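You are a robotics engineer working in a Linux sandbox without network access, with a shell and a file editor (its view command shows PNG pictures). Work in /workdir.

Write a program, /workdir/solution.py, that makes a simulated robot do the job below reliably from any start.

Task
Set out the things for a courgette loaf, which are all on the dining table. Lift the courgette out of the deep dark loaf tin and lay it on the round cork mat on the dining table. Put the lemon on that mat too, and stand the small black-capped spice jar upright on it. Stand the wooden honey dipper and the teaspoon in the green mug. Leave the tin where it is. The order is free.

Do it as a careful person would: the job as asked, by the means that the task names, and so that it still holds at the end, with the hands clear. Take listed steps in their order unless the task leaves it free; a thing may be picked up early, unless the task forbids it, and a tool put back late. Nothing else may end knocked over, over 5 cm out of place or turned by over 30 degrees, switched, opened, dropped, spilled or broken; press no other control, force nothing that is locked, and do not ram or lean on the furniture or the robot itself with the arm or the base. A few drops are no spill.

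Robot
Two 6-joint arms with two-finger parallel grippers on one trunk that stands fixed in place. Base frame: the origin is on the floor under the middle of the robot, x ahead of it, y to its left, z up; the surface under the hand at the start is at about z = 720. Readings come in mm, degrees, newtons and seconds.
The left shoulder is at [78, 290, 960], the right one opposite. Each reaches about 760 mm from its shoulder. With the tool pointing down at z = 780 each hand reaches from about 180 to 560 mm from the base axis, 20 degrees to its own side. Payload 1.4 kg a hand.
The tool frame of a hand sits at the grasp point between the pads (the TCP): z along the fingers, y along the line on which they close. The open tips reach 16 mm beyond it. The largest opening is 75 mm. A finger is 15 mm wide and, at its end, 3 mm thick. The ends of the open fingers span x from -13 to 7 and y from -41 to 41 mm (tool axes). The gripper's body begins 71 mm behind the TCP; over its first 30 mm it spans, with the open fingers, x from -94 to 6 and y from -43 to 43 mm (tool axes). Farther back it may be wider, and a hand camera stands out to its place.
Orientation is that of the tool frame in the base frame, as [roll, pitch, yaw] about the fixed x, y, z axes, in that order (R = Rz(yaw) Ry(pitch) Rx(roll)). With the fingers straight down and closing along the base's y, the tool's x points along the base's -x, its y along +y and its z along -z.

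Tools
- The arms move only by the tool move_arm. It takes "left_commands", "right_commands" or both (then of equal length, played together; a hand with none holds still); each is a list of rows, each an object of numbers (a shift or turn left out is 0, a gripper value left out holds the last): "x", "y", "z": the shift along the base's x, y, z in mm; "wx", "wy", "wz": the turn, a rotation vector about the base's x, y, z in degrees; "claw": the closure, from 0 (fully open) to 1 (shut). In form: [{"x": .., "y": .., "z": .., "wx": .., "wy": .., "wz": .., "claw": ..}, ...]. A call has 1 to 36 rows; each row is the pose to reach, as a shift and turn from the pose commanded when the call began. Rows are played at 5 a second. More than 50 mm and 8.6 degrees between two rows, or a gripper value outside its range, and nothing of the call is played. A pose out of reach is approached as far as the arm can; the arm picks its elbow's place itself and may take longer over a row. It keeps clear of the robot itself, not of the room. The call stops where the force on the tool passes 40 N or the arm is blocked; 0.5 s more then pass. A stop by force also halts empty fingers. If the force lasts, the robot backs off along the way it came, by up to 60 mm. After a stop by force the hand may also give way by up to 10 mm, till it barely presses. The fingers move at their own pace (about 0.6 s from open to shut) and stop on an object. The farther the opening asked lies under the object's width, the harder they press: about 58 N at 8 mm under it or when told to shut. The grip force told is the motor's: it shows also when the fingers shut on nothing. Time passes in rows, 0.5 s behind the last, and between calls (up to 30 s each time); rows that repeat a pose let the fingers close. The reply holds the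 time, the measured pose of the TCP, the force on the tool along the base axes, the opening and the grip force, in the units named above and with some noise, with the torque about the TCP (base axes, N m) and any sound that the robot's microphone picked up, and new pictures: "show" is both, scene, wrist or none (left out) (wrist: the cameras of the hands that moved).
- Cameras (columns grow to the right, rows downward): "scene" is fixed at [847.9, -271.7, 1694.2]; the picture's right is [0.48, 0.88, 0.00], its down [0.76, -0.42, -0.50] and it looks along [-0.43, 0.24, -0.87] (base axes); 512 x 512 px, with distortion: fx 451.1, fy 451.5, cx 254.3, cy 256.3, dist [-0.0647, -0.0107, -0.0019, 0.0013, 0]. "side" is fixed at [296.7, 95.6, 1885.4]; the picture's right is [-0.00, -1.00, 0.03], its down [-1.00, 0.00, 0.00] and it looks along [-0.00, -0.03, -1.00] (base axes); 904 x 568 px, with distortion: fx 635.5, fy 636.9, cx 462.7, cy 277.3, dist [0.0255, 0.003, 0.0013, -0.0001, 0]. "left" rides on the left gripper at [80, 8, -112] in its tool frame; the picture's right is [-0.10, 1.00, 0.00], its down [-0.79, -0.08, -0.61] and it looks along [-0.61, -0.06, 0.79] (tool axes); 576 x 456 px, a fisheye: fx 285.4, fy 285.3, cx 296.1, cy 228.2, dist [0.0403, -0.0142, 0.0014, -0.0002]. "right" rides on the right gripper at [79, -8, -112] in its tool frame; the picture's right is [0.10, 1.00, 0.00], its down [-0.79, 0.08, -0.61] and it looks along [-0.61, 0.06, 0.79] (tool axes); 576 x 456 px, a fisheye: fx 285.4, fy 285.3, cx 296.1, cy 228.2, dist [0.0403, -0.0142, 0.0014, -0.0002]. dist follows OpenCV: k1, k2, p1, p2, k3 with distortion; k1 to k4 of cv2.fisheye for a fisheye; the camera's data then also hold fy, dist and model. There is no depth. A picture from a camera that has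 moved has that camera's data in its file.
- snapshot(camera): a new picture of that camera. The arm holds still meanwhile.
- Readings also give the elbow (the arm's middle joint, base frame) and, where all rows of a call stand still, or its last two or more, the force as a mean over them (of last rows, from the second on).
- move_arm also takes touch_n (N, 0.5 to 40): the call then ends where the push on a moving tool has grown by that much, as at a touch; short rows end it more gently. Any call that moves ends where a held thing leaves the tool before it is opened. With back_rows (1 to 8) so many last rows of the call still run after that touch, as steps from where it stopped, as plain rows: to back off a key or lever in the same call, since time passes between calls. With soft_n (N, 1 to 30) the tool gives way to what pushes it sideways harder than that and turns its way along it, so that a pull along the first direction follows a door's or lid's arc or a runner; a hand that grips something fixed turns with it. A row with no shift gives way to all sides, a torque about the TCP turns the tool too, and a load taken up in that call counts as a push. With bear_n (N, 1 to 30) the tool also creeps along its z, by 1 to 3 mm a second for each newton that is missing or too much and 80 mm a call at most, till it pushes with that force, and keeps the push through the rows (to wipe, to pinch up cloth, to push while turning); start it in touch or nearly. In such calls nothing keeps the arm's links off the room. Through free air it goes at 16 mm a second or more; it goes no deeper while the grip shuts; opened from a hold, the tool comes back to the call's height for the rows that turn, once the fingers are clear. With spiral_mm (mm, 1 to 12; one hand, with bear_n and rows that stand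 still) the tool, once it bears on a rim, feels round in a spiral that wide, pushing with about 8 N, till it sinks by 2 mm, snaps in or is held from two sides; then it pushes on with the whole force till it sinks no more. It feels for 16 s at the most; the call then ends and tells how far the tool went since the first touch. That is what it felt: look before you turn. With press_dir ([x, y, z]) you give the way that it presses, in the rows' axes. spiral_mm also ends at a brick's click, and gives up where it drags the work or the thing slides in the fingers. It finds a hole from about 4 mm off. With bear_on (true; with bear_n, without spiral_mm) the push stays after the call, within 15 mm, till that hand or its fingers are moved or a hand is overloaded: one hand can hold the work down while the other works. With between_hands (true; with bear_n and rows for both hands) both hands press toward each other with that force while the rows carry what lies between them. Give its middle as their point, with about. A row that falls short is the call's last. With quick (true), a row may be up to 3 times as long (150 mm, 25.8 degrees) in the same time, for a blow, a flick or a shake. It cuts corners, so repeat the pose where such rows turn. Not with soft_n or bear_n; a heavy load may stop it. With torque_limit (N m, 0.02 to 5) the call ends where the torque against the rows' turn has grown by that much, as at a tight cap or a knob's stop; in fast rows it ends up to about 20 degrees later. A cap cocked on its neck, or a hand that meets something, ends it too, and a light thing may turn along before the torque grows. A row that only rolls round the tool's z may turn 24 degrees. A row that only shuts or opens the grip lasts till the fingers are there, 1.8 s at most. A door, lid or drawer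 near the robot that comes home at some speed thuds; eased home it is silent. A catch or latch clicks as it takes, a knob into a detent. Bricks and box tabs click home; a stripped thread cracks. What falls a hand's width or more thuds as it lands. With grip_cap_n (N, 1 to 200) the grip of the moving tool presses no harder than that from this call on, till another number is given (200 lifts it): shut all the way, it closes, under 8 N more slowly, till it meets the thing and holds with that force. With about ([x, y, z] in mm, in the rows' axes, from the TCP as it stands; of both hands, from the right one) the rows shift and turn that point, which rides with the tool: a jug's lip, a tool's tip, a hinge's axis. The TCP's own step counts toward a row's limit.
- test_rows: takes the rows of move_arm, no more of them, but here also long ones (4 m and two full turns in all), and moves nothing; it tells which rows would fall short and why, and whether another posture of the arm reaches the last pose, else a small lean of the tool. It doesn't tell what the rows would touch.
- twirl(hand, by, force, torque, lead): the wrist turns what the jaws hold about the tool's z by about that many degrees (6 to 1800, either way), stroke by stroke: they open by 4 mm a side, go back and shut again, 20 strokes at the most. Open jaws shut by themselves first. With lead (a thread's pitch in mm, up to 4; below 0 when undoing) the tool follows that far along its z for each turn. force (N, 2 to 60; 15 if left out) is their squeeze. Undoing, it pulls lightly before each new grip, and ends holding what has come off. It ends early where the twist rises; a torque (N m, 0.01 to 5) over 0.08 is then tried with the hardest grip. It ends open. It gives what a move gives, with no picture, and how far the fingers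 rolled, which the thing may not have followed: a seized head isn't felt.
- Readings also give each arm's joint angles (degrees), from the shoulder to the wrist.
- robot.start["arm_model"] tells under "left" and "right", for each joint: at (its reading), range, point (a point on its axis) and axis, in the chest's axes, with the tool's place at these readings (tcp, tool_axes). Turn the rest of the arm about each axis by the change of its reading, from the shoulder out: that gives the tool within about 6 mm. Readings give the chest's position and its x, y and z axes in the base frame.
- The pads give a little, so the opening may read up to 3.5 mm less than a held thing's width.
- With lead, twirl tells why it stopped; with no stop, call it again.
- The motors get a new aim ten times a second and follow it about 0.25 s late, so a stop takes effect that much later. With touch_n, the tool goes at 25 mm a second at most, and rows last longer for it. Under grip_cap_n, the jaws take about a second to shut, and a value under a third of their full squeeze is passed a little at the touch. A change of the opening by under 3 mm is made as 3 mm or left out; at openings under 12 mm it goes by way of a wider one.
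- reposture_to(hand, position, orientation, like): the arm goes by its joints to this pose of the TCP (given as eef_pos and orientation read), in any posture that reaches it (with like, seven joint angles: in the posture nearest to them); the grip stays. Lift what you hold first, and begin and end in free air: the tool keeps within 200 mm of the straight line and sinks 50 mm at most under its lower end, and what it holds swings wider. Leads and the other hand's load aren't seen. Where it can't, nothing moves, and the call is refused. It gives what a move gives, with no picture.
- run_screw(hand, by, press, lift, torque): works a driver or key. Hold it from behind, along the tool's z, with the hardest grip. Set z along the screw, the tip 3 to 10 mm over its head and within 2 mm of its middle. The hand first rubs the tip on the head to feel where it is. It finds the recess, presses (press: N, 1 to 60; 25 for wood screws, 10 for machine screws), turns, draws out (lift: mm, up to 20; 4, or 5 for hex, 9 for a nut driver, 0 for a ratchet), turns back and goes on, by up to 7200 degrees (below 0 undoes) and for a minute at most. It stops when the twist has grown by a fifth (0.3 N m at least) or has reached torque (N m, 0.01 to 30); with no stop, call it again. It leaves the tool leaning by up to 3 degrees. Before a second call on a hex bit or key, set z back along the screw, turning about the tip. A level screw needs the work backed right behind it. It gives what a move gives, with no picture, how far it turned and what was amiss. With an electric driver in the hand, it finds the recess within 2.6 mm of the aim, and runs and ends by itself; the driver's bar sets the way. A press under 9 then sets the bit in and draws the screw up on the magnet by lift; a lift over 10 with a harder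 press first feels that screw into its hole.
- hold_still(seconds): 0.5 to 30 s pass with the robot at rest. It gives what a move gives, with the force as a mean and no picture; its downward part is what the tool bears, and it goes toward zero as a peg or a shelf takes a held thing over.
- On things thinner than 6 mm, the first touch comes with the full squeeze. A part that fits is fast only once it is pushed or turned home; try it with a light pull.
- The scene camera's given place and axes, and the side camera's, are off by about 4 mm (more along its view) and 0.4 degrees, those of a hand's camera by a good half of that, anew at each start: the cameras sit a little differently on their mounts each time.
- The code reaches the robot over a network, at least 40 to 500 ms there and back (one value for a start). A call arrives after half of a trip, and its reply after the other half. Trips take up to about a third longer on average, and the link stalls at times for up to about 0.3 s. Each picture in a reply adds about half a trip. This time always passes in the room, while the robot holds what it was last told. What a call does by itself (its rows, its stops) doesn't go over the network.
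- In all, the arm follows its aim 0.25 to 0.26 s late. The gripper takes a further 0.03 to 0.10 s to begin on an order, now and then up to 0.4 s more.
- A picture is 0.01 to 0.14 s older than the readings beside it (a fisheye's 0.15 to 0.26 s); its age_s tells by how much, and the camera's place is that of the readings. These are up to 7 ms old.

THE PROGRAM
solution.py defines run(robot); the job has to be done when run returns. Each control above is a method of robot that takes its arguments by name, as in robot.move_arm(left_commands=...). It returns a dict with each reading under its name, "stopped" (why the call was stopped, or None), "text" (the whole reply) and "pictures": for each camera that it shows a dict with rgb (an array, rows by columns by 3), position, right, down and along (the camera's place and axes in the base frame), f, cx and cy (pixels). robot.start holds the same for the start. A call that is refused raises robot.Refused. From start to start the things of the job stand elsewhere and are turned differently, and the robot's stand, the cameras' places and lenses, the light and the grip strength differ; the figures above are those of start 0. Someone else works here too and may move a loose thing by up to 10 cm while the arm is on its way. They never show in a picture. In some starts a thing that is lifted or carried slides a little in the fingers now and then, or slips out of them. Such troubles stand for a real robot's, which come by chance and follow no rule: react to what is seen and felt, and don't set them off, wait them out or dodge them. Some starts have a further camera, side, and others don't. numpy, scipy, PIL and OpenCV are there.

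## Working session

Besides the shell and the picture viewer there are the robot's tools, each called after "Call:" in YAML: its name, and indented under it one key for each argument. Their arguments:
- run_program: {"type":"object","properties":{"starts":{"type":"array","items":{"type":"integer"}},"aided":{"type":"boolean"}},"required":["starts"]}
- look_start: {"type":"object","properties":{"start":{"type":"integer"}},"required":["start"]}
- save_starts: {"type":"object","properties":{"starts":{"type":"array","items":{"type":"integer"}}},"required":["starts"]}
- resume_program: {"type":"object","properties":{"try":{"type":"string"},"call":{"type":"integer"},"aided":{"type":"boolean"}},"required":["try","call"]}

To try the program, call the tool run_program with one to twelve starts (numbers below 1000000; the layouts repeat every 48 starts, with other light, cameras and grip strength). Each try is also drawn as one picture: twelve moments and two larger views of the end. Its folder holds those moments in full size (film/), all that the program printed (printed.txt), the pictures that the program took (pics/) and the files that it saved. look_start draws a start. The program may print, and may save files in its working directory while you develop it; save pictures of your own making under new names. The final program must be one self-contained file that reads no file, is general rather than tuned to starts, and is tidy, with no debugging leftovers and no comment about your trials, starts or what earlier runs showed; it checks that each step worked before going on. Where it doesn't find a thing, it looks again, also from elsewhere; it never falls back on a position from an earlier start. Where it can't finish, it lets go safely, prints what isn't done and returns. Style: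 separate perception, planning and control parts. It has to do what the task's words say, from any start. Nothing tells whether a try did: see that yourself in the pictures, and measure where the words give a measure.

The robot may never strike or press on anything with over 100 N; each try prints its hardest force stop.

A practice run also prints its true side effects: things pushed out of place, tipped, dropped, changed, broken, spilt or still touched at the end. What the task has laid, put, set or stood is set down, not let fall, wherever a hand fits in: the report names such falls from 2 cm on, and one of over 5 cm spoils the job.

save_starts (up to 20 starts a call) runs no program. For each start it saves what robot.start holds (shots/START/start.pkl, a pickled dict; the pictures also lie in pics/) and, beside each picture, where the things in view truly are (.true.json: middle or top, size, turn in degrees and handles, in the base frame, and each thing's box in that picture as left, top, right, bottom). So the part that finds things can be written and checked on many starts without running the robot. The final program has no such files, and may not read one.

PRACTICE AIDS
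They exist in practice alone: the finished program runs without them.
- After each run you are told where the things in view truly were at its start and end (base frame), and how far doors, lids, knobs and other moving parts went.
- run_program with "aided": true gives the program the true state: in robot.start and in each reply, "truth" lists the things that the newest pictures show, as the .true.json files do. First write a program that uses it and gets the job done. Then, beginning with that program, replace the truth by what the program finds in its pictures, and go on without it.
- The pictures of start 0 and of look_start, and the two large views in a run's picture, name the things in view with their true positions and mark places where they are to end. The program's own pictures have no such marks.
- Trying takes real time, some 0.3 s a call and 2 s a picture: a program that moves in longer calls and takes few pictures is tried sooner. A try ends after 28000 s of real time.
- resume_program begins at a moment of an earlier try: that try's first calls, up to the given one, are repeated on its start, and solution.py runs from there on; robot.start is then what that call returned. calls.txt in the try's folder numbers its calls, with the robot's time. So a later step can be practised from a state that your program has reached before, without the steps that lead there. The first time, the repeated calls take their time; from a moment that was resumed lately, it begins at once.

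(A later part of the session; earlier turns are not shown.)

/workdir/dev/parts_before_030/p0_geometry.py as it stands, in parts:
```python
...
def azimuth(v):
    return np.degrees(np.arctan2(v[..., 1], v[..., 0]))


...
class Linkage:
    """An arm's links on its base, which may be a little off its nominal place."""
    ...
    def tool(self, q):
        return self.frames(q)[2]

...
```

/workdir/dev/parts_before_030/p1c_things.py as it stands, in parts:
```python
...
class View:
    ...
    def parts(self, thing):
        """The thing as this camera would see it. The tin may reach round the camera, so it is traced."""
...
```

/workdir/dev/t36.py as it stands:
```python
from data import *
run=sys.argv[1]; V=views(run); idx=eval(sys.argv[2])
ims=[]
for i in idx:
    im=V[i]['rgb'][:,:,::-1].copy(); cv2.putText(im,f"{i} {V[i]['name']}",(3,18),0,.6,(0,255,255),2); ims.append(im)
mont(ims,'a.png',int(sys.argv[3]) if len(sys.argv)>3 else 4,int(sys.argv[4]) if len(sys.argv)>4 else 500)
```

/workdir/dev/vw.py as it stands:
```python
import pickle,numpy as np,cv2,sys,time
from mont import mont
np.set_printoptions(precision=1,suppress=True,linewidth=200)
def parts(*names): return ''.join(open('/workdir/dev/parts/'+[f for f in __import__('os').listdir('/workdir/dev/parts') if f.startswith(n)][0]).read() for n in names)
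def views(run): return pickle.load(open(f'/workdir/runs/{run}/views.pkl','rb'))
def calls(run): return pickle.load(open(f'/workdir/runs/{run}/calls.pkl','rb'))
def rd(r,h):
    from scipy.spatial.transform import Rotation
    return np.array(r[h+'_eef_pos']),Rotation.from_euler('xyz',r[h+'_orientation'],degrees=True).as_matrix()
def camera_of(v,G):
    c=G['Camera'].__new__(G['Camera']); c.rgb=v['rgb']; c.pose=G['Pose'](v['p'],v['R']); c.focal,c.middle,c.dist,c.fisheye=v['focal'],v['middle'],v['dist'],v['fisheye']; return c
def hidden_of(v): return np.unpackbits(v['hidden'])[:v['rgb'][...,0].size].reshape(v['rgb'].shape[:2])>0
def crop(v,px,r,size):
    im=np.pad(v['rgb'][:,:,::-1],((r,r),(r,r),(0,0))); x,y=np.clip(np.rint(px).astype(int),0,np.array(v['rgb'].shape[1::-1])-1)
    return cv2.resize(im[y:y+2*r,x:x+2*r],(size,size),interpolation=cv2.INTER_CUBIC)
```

View /workdir/dev/a.png

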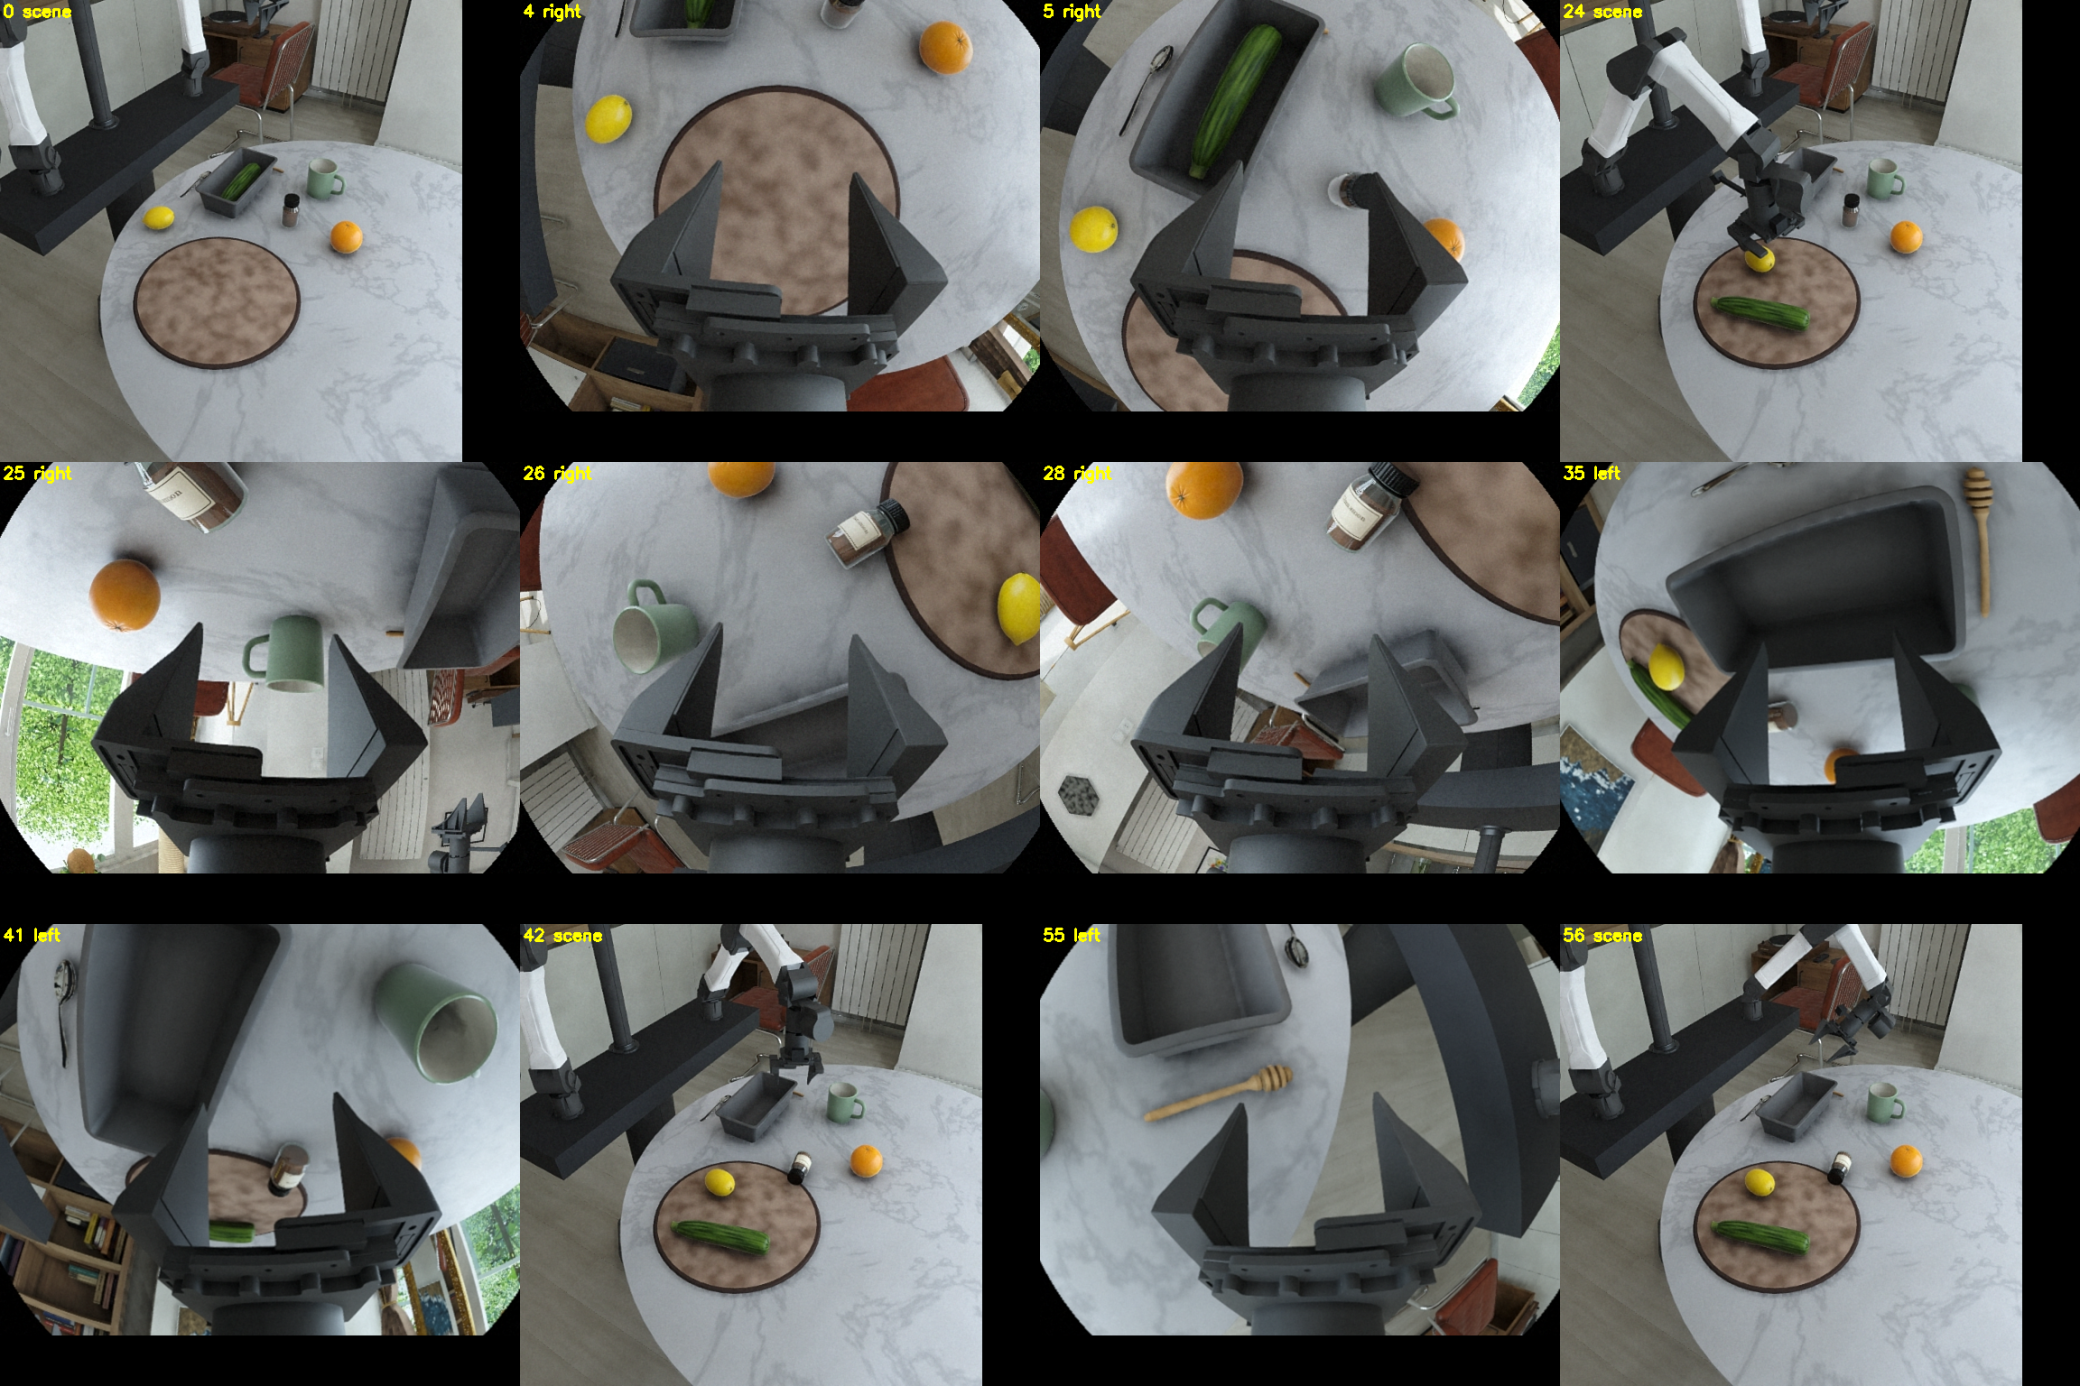

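```bash
cd /workdir/dev; cat > t91.py <<'EOF'
from data import *
exec(parts('p0','p1a','p1b','p1c_th','p2'))
V=views('031_start3024')
for i in list(range(57,100)):
    v=V[i]; w=V[i+1]; a=v['arms']['left']; t=Linkage('left',a['base']).tool(a['q']); s=w['things'].get('spoon')
    print(i,v['name'],v['registered'],'tool',t.p,t.R[:,2]*100,'q',a['q'],'| spoon',*((s['centre'][:2],round(float(azimuth(s['axis'])))) if s else ()),'tin',w['things']['tin']['centre'][:2],round(float(azimuth(w['things']['tin']['axis'])),1)) if v['name']=='left' or V[i-1]['name']=='right' else 0
EOF
python3 t91.py; python3 t36.py 031_start3024 "[58,59,60,63,65,66,67,68,70,73,74,75]" 4 500
```

```text
58 left True tool [226.8 118.3 799.6] [ -6.7 -13.4 -98.9] q [-50.   14.2 132.5  30.2   8.7  39.2] | spoon [199.7 103.1] 0 tin [323.9 116.5] 90.6
59 left True tool [222.7 114.3 783.1] [ -5.8 -13.7 -98.9] q [-51.4  16.9 134.2  25.2   8.3  38. ] | spoon [199.4 103.3] 0 tin [323.9 116.5] 90.6
60 left False tool [220.8 109.4 753.2] [ -5.7 -13.6 -98.9] q [-52.5  23.1 135.3  17.8   8.2  37.1] | spoon [ 219.4 -121.9] -69 tin [323.9 116.5] 90.6
62 scene None tool [ 177.1  508.1 1037.2] [ 14.3  12.4 -98.2] q [62.5 -6.4 96.8 79.9  3.3  0.4] | spoon [ 219.4 -121.9] -69 tin [323.6 116.9] 90.4
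64 scene None tool [ 177.2  508.2 1037.3] [ 14.3  12.4 -98.2] q [62.5 -6.4 96.8 79.9  3.3  0.4] | spoon [201.4  67.5] -17 tin [323.7 116.9] 90.1
65 left True tool [224.2  69.1 811.9] [ -4.7  -6.4 -99.7] q [-57.3  21.7 118.9  38.1   5.1  27.1] | spoon [197.4  67.5] -9 tin [323.7 116.9] 90.1
66 left False tool [218.7  71.1 784. ] [ -2.7  -7.  -99.7] q [-57.5  24.6 122.6  30.5   4.3  19.8] | spoon [194.9  68.5] -5 tin [323.7 116.9] 90.1
67 left False tool [217.   71.2 753.9] [ -1.7  -6.8 -99.8] q [-57.7  29.5 124.3  23.7   3.7  16.2] | spoon [235.2 -70. ] -57 tin [323.7 116.9] 90.1
69 scene None tool [ 181.2  509.6 1034.8] [ 13.9  10.7 -98.4] q [62.1 -5.  96.2 80.2  3.5 -0.2] | spoon [206.9  25.4] -2 tin [323.6 116.5] 90.2
70 left True tool [226.1  37.2 812.9] [ -2.5 -12.5 -99.2] q [-59.3  23.7 115.1  36.    5.7  23. ] | spoon [200.3  25.5] 13 tin [323.6 116.5] 90.2
72 scene None tool [ 186.   508.7 1039.1] [ 13.7  11.9 -98.3] q [60.7 -5.  95.2 80.5  2.8 -1.8] | spoon [205.6  25.5] 4 tin [323.8 116.5] 90.2
73 left True tool [227.9  38.  811.2] [  0.   -9.6 -99.5] q [-60.3  24.4 114.7  36.4   3.5  25. ] | spoon [200.7  27.3] 11 tin [323.8 116.5] 90.2
74 left True tool [219.3  42.7 801.3] [  1.9  -9.1 -99.6] q [-61.1  24.3 117.6  33.2   2.4  18.2] | spoon [200.7  27.3] 11 tin [323.8 116.5] 90.2
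75 left True tool [218.8  39.8 783.8] [  1.7  -9.2 -99.6] q [-61.3  27.2 118.1  29.8   2.5  17.9] | spoon [199.4  27.2] 13 tin [323.8 116.5] 90.2
77 scene None tool [ 184.6  509.5 1036.7] [ 13.   11.5 -98.5] q [60.9 -4.7 95.5 80.4  2.6 -1.3] | spoon [204.7  25.1] 5 tin [323.9 116.4] 90.2
78 left True tool [227.4  41.  821.8] [  5.8 -11.  -99.2] q [-61.6  20.6 117.4  35.2   0.9  25.5] | spoon [200.7  25.7] 10 tin [323.9 116.4] 90.2
79 left True tool [221.   43.1 801. ] [  5.4 -12.5 -99.1] q [-62.2  21.9 121.1  29.4   1.5  25. ] | spoon [199.7  25.7] 12 tin [323.9 116.4] 90.2
81 scene None tool [ 185.8  510.  1036.7] [ 13.5  12.1 -98.3] q [60.8 -4.9 95.7 80.   2.7 -1.6] | spoon [205.7  25.3] 6 tin [323.9 116.3] 90.2
83 left True tool [228.1  40.2 808.7] [ -2.  -12.1 -99.2] q [-59.   24.  115.9  35.1   5.4  24.3] | spoon [199.1  25.8] 11 tin [324.1 116.3] 90.3
84 left True tool [215.8  37.5 783. ] [ -1.3 -10.7 -99.4] q [-61.   27.4 118.   29.8   4.5  18.4] | spoon [197.5  25.6] 13 tin [324.1 116.3] 90.3
86 scene None tool [ 185.5  507.6 1037.4] [ 13.1  12.1 -98.4] q [60.5 -5.2 95.8 80.3  2.4 -2. ] | spoon [205.1  24.8] 6 tin [324.  116.2] 90.2
87 left True tool [227.9  33.9 810.4] [ -0.8  -7.6 -99.7] q [-60.9  26.  112.5  38.2   3.4  25.9] | spoon [200.5  26.5] 11 tin [324.  116.2] 90.2
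88 left True tool [219.2  38.1 783.7] [  0.6  -7.4 -99.7] q [-61.7  28.3 116.4  31.6   2.6  20.4] | spoon [198.9  26.8] 13 tin [324.  116.2] 90.2
89 left False tool [218.3  36.9 753.5] [  1.3  -6.9 -99.8] q [-62.   33.2 117.5  25.7   2.1  18. ] | spoon [198.2  26.6] 14 tin [324.  116.2] 90.2
91 scene None tool [ 186.   510.4 1038.9] [ 13.2  12.4 -98.3] q [60.7 -4.7 94.9 80.4  2.5 -1.9] | spoon [205.6  25.2] 6 tin [324.  116.1] 90.2
92 left True tool [226.9  37.4 809.9] [ -0.5  -8.  -99.7] q [-60.4  25.4 113.5  37.5   3.4  23.1] | spoon [200.8  26.3] 11 tin [324.  116.1] 90.2
93 left True tool [220.1  38.  784.1] [  1.   -7.7 -99.7] q [-61.2  28.2 116.4  31.5   2.5  17.8] | spoon [199.   26.5] 13 tin [324.  116.1] 90.2
94 left False tool [218.   35.7 753.3] [  1.   -7.9 -99.7] q [-61.5  33.2 117.5  25.3   2.5  15.1] | spoon [197.4  26.4] 14 tin [324.  116.1] 90.2
96 scene None tool [ 187.2  507.7 1038. ] [ 13.   12.5 -98.4] q [60.1 -5.1 95.5 80.2  2.2 -2.8] | spoon [206.4  24.9] 5 tin [324.1 116.1] 90.0
97 left True tool [226.7  36.3 813.8] [  0.4  -7.8 -99.7] q [-60.9  24.9 113.2  38.1   2.9  24. ] | spoon [201.3  26.4] 10 tin [324.1 116.1] 90.0
98 left True tool [216.4  39.3 800.1] [  1.2  -7.1 -99.7] q [-61.8  25.7 115.8  34.8   2.2  17.6] | spoon [200.   26.5] 13 tin [324.1 116.1] 90.0
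```

View /workdir/dev/a.png

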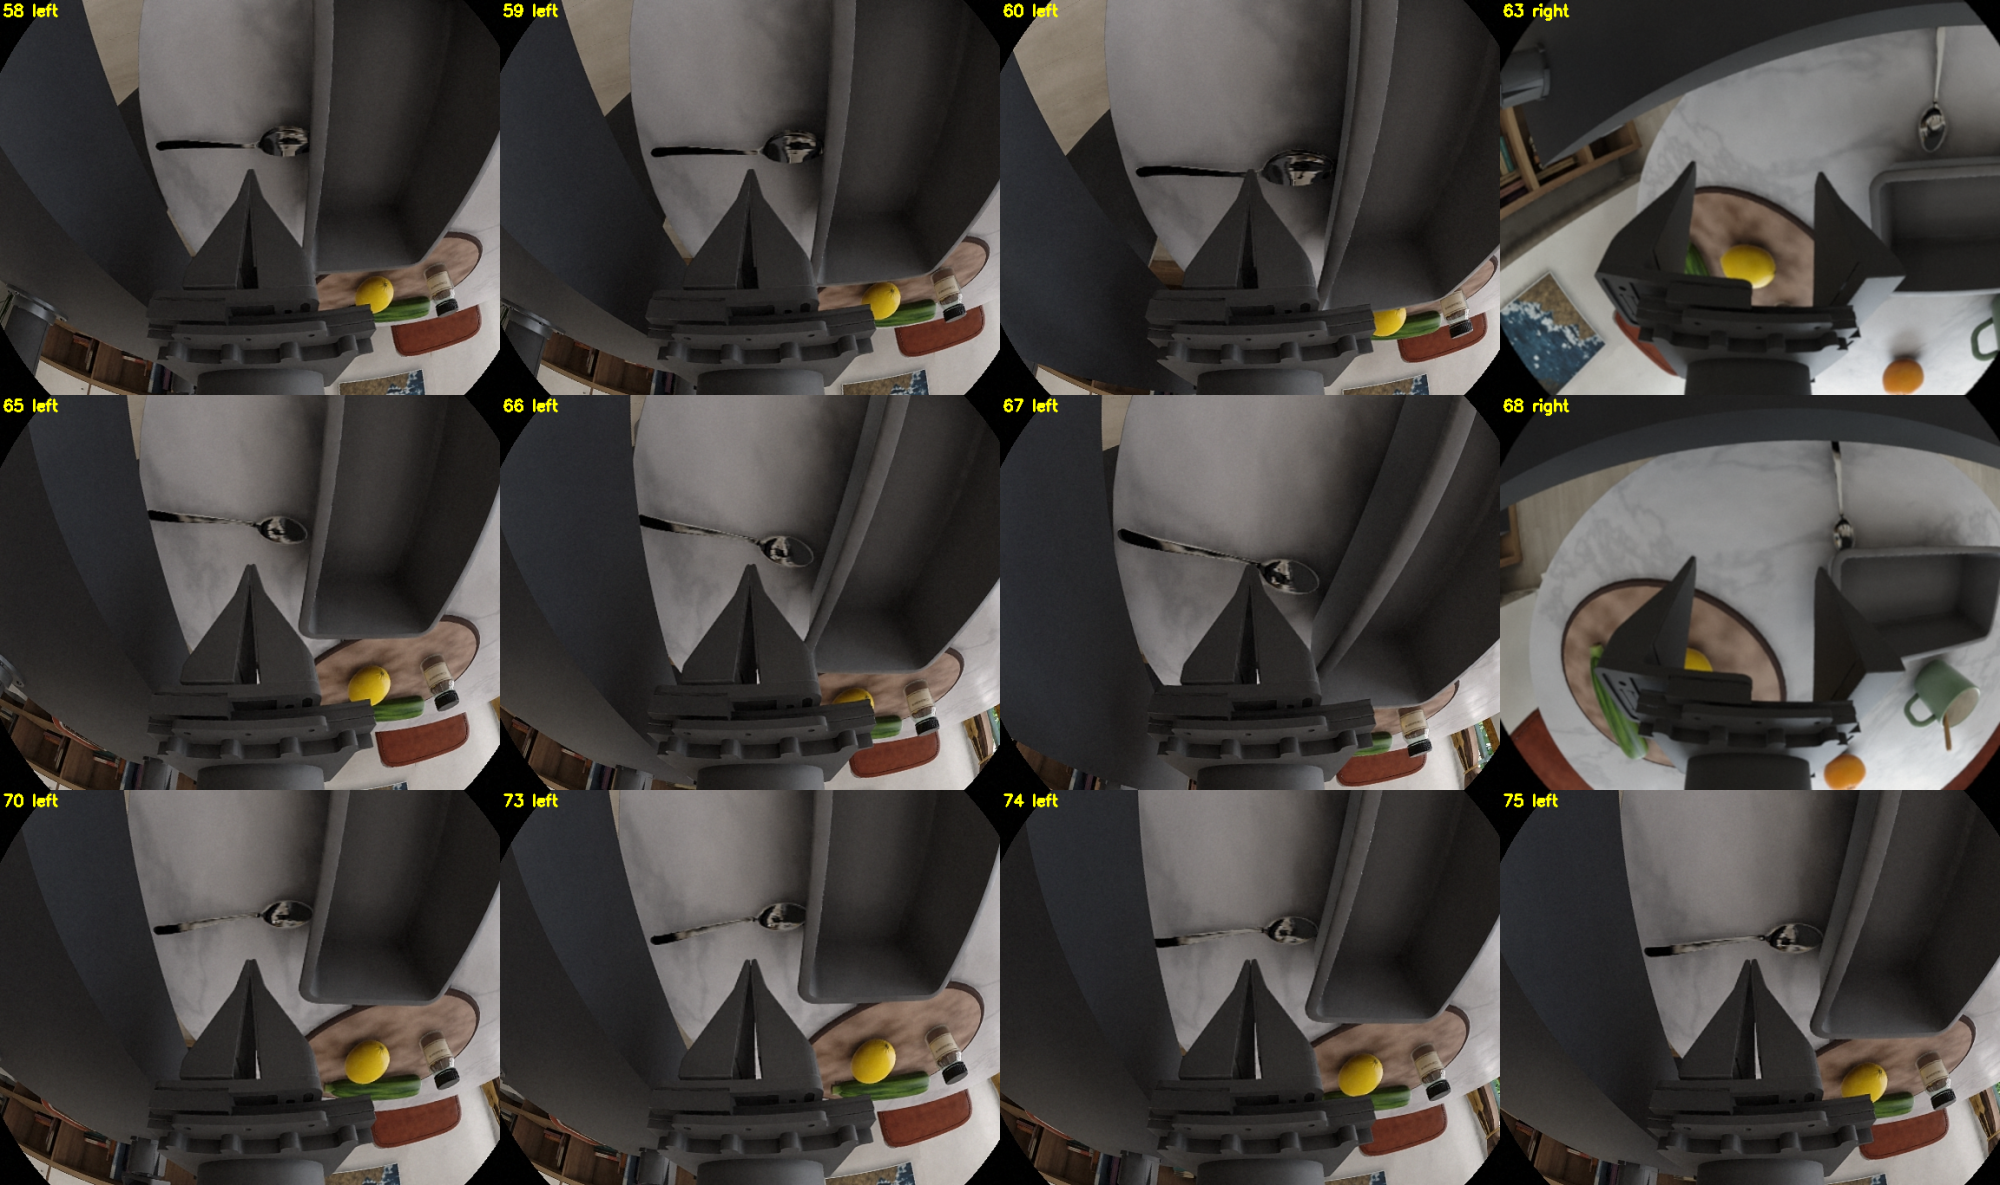

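```bash
cd /workdir/dev; ls; ls parts; wc -l parts/*; cat build.sh
```

```text
a.png
all.txt
b.png
build.sh
cals.pkl
colours.pkl
common.py
data.py
e1.py
ed.py
ends.py
exp1.py
final_027.py
final_029.py
fit0.pkl
fit1.pkl
geo.py
inmug.py
load0.pkl
load1.pkl
loads.pkl
m_scene0.png
m_scene1.png
m_side0.png
m_side1.png
mont.py
mugs.pkl
mugs2.pkl
o1.txt
o2.txt
parts
parts_before_014
parts_before_016
parts_before_019
parts_before_022
parts_before_025
parts_before_027
parts_before_029
parts_before_030
parts_v1
ph_parts_before_029_dipper.pkl
ph_parts_dipper.pkl
probe1.py
probe2.py
probe3.py
probe4.py
probe_lib.py
reg.py
reg_004_start1.pkl
reg_005_start1.pkl
reg_006_start10.pkl
reg_007_start1.pkl
reg_007_start10.pkl
reg_007_start3.pkl
rep0.pkl
rep1.pkl
s2034.pkl
t1.py
t10.py
t11.py
t2.py
t20.py
t21.py
t22.py
t23.py
t24.py
t25.py
t26.py
t3.py
t30.py
t31.py
t32.py
t33.py
t34.py
t35.py
t36.py
t37.py
t38.py
t39.py
t4.py
t40.py
t41.py
t42.py
t43.py
t44.py
t45.py
t46.py
t47.py
t48.py
t49.py
t5.py
t50.py
t51.py
t52.py
t53.py
t54.py
t55.py
t56.py
t57.py
t58.py
t59.py
t6.py
t60.py
t61.py
t62.py
t63.py
t64.py
t65.py
t66.py
t67.py
t68.py
t69.py
t7.py
t70.py
t71.py
t72.py
t73.py
t74.py
t75.py
t76.py
t77.py
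t78.py
t79.py
t8.py
t80.py
t81.py
t82.py
t83.py
t84.py
t85.py
t86.py
t87.py
t88.py
t89.py
t9.py
t90.py
t91.py
tb.py
tb2.py
tc.py
tp.py
tp_a.txt
tp_b.txt
vw.py
p0_geometry.py
p1a_calibration.py
p1b_masks.py
p1c_stub.py
p1c_things.py
p2_planning.py
p3_control.py
p4_job.py
z_log.py
   469 parts/p0_geometry.py
   317 parts/p1a_calibration.py
    33 parts/p1b_masks.py
    70 parts/p1c_stub.py
   558 parts/p1c_things.py
   511 parts/p2_planning.py
   159 parts/p3_control.py
   338 parts/p4_job.py
   145 parts/z_log.py
  2600 total
#!/bin/bash
# usage: build.sh stub|dev|final
cd /workdir/dev/parts
case $1 in
 stub) cat p0_geometry.py p1a_calibration.py p1b_masks.py p1c_stub.py p2_planning.py p3_control.py p4_job.py z_log.py;;
 dev) cat p0_geometry.py p1a_calibration.py p1b_masks.py p1c_things.py p2_planning.py p3_control.py p4_job.py z_log.py;;
 final) cat p0_geometry.py p1a_calibration.py p1b_masks.py p1c_things.py p2_planning.py p3_control.py p4_job.py;;
esac > /workdir/solution.py
python3 -m py_compile /workdir/solution.py && wc /workdir/solution.py
```

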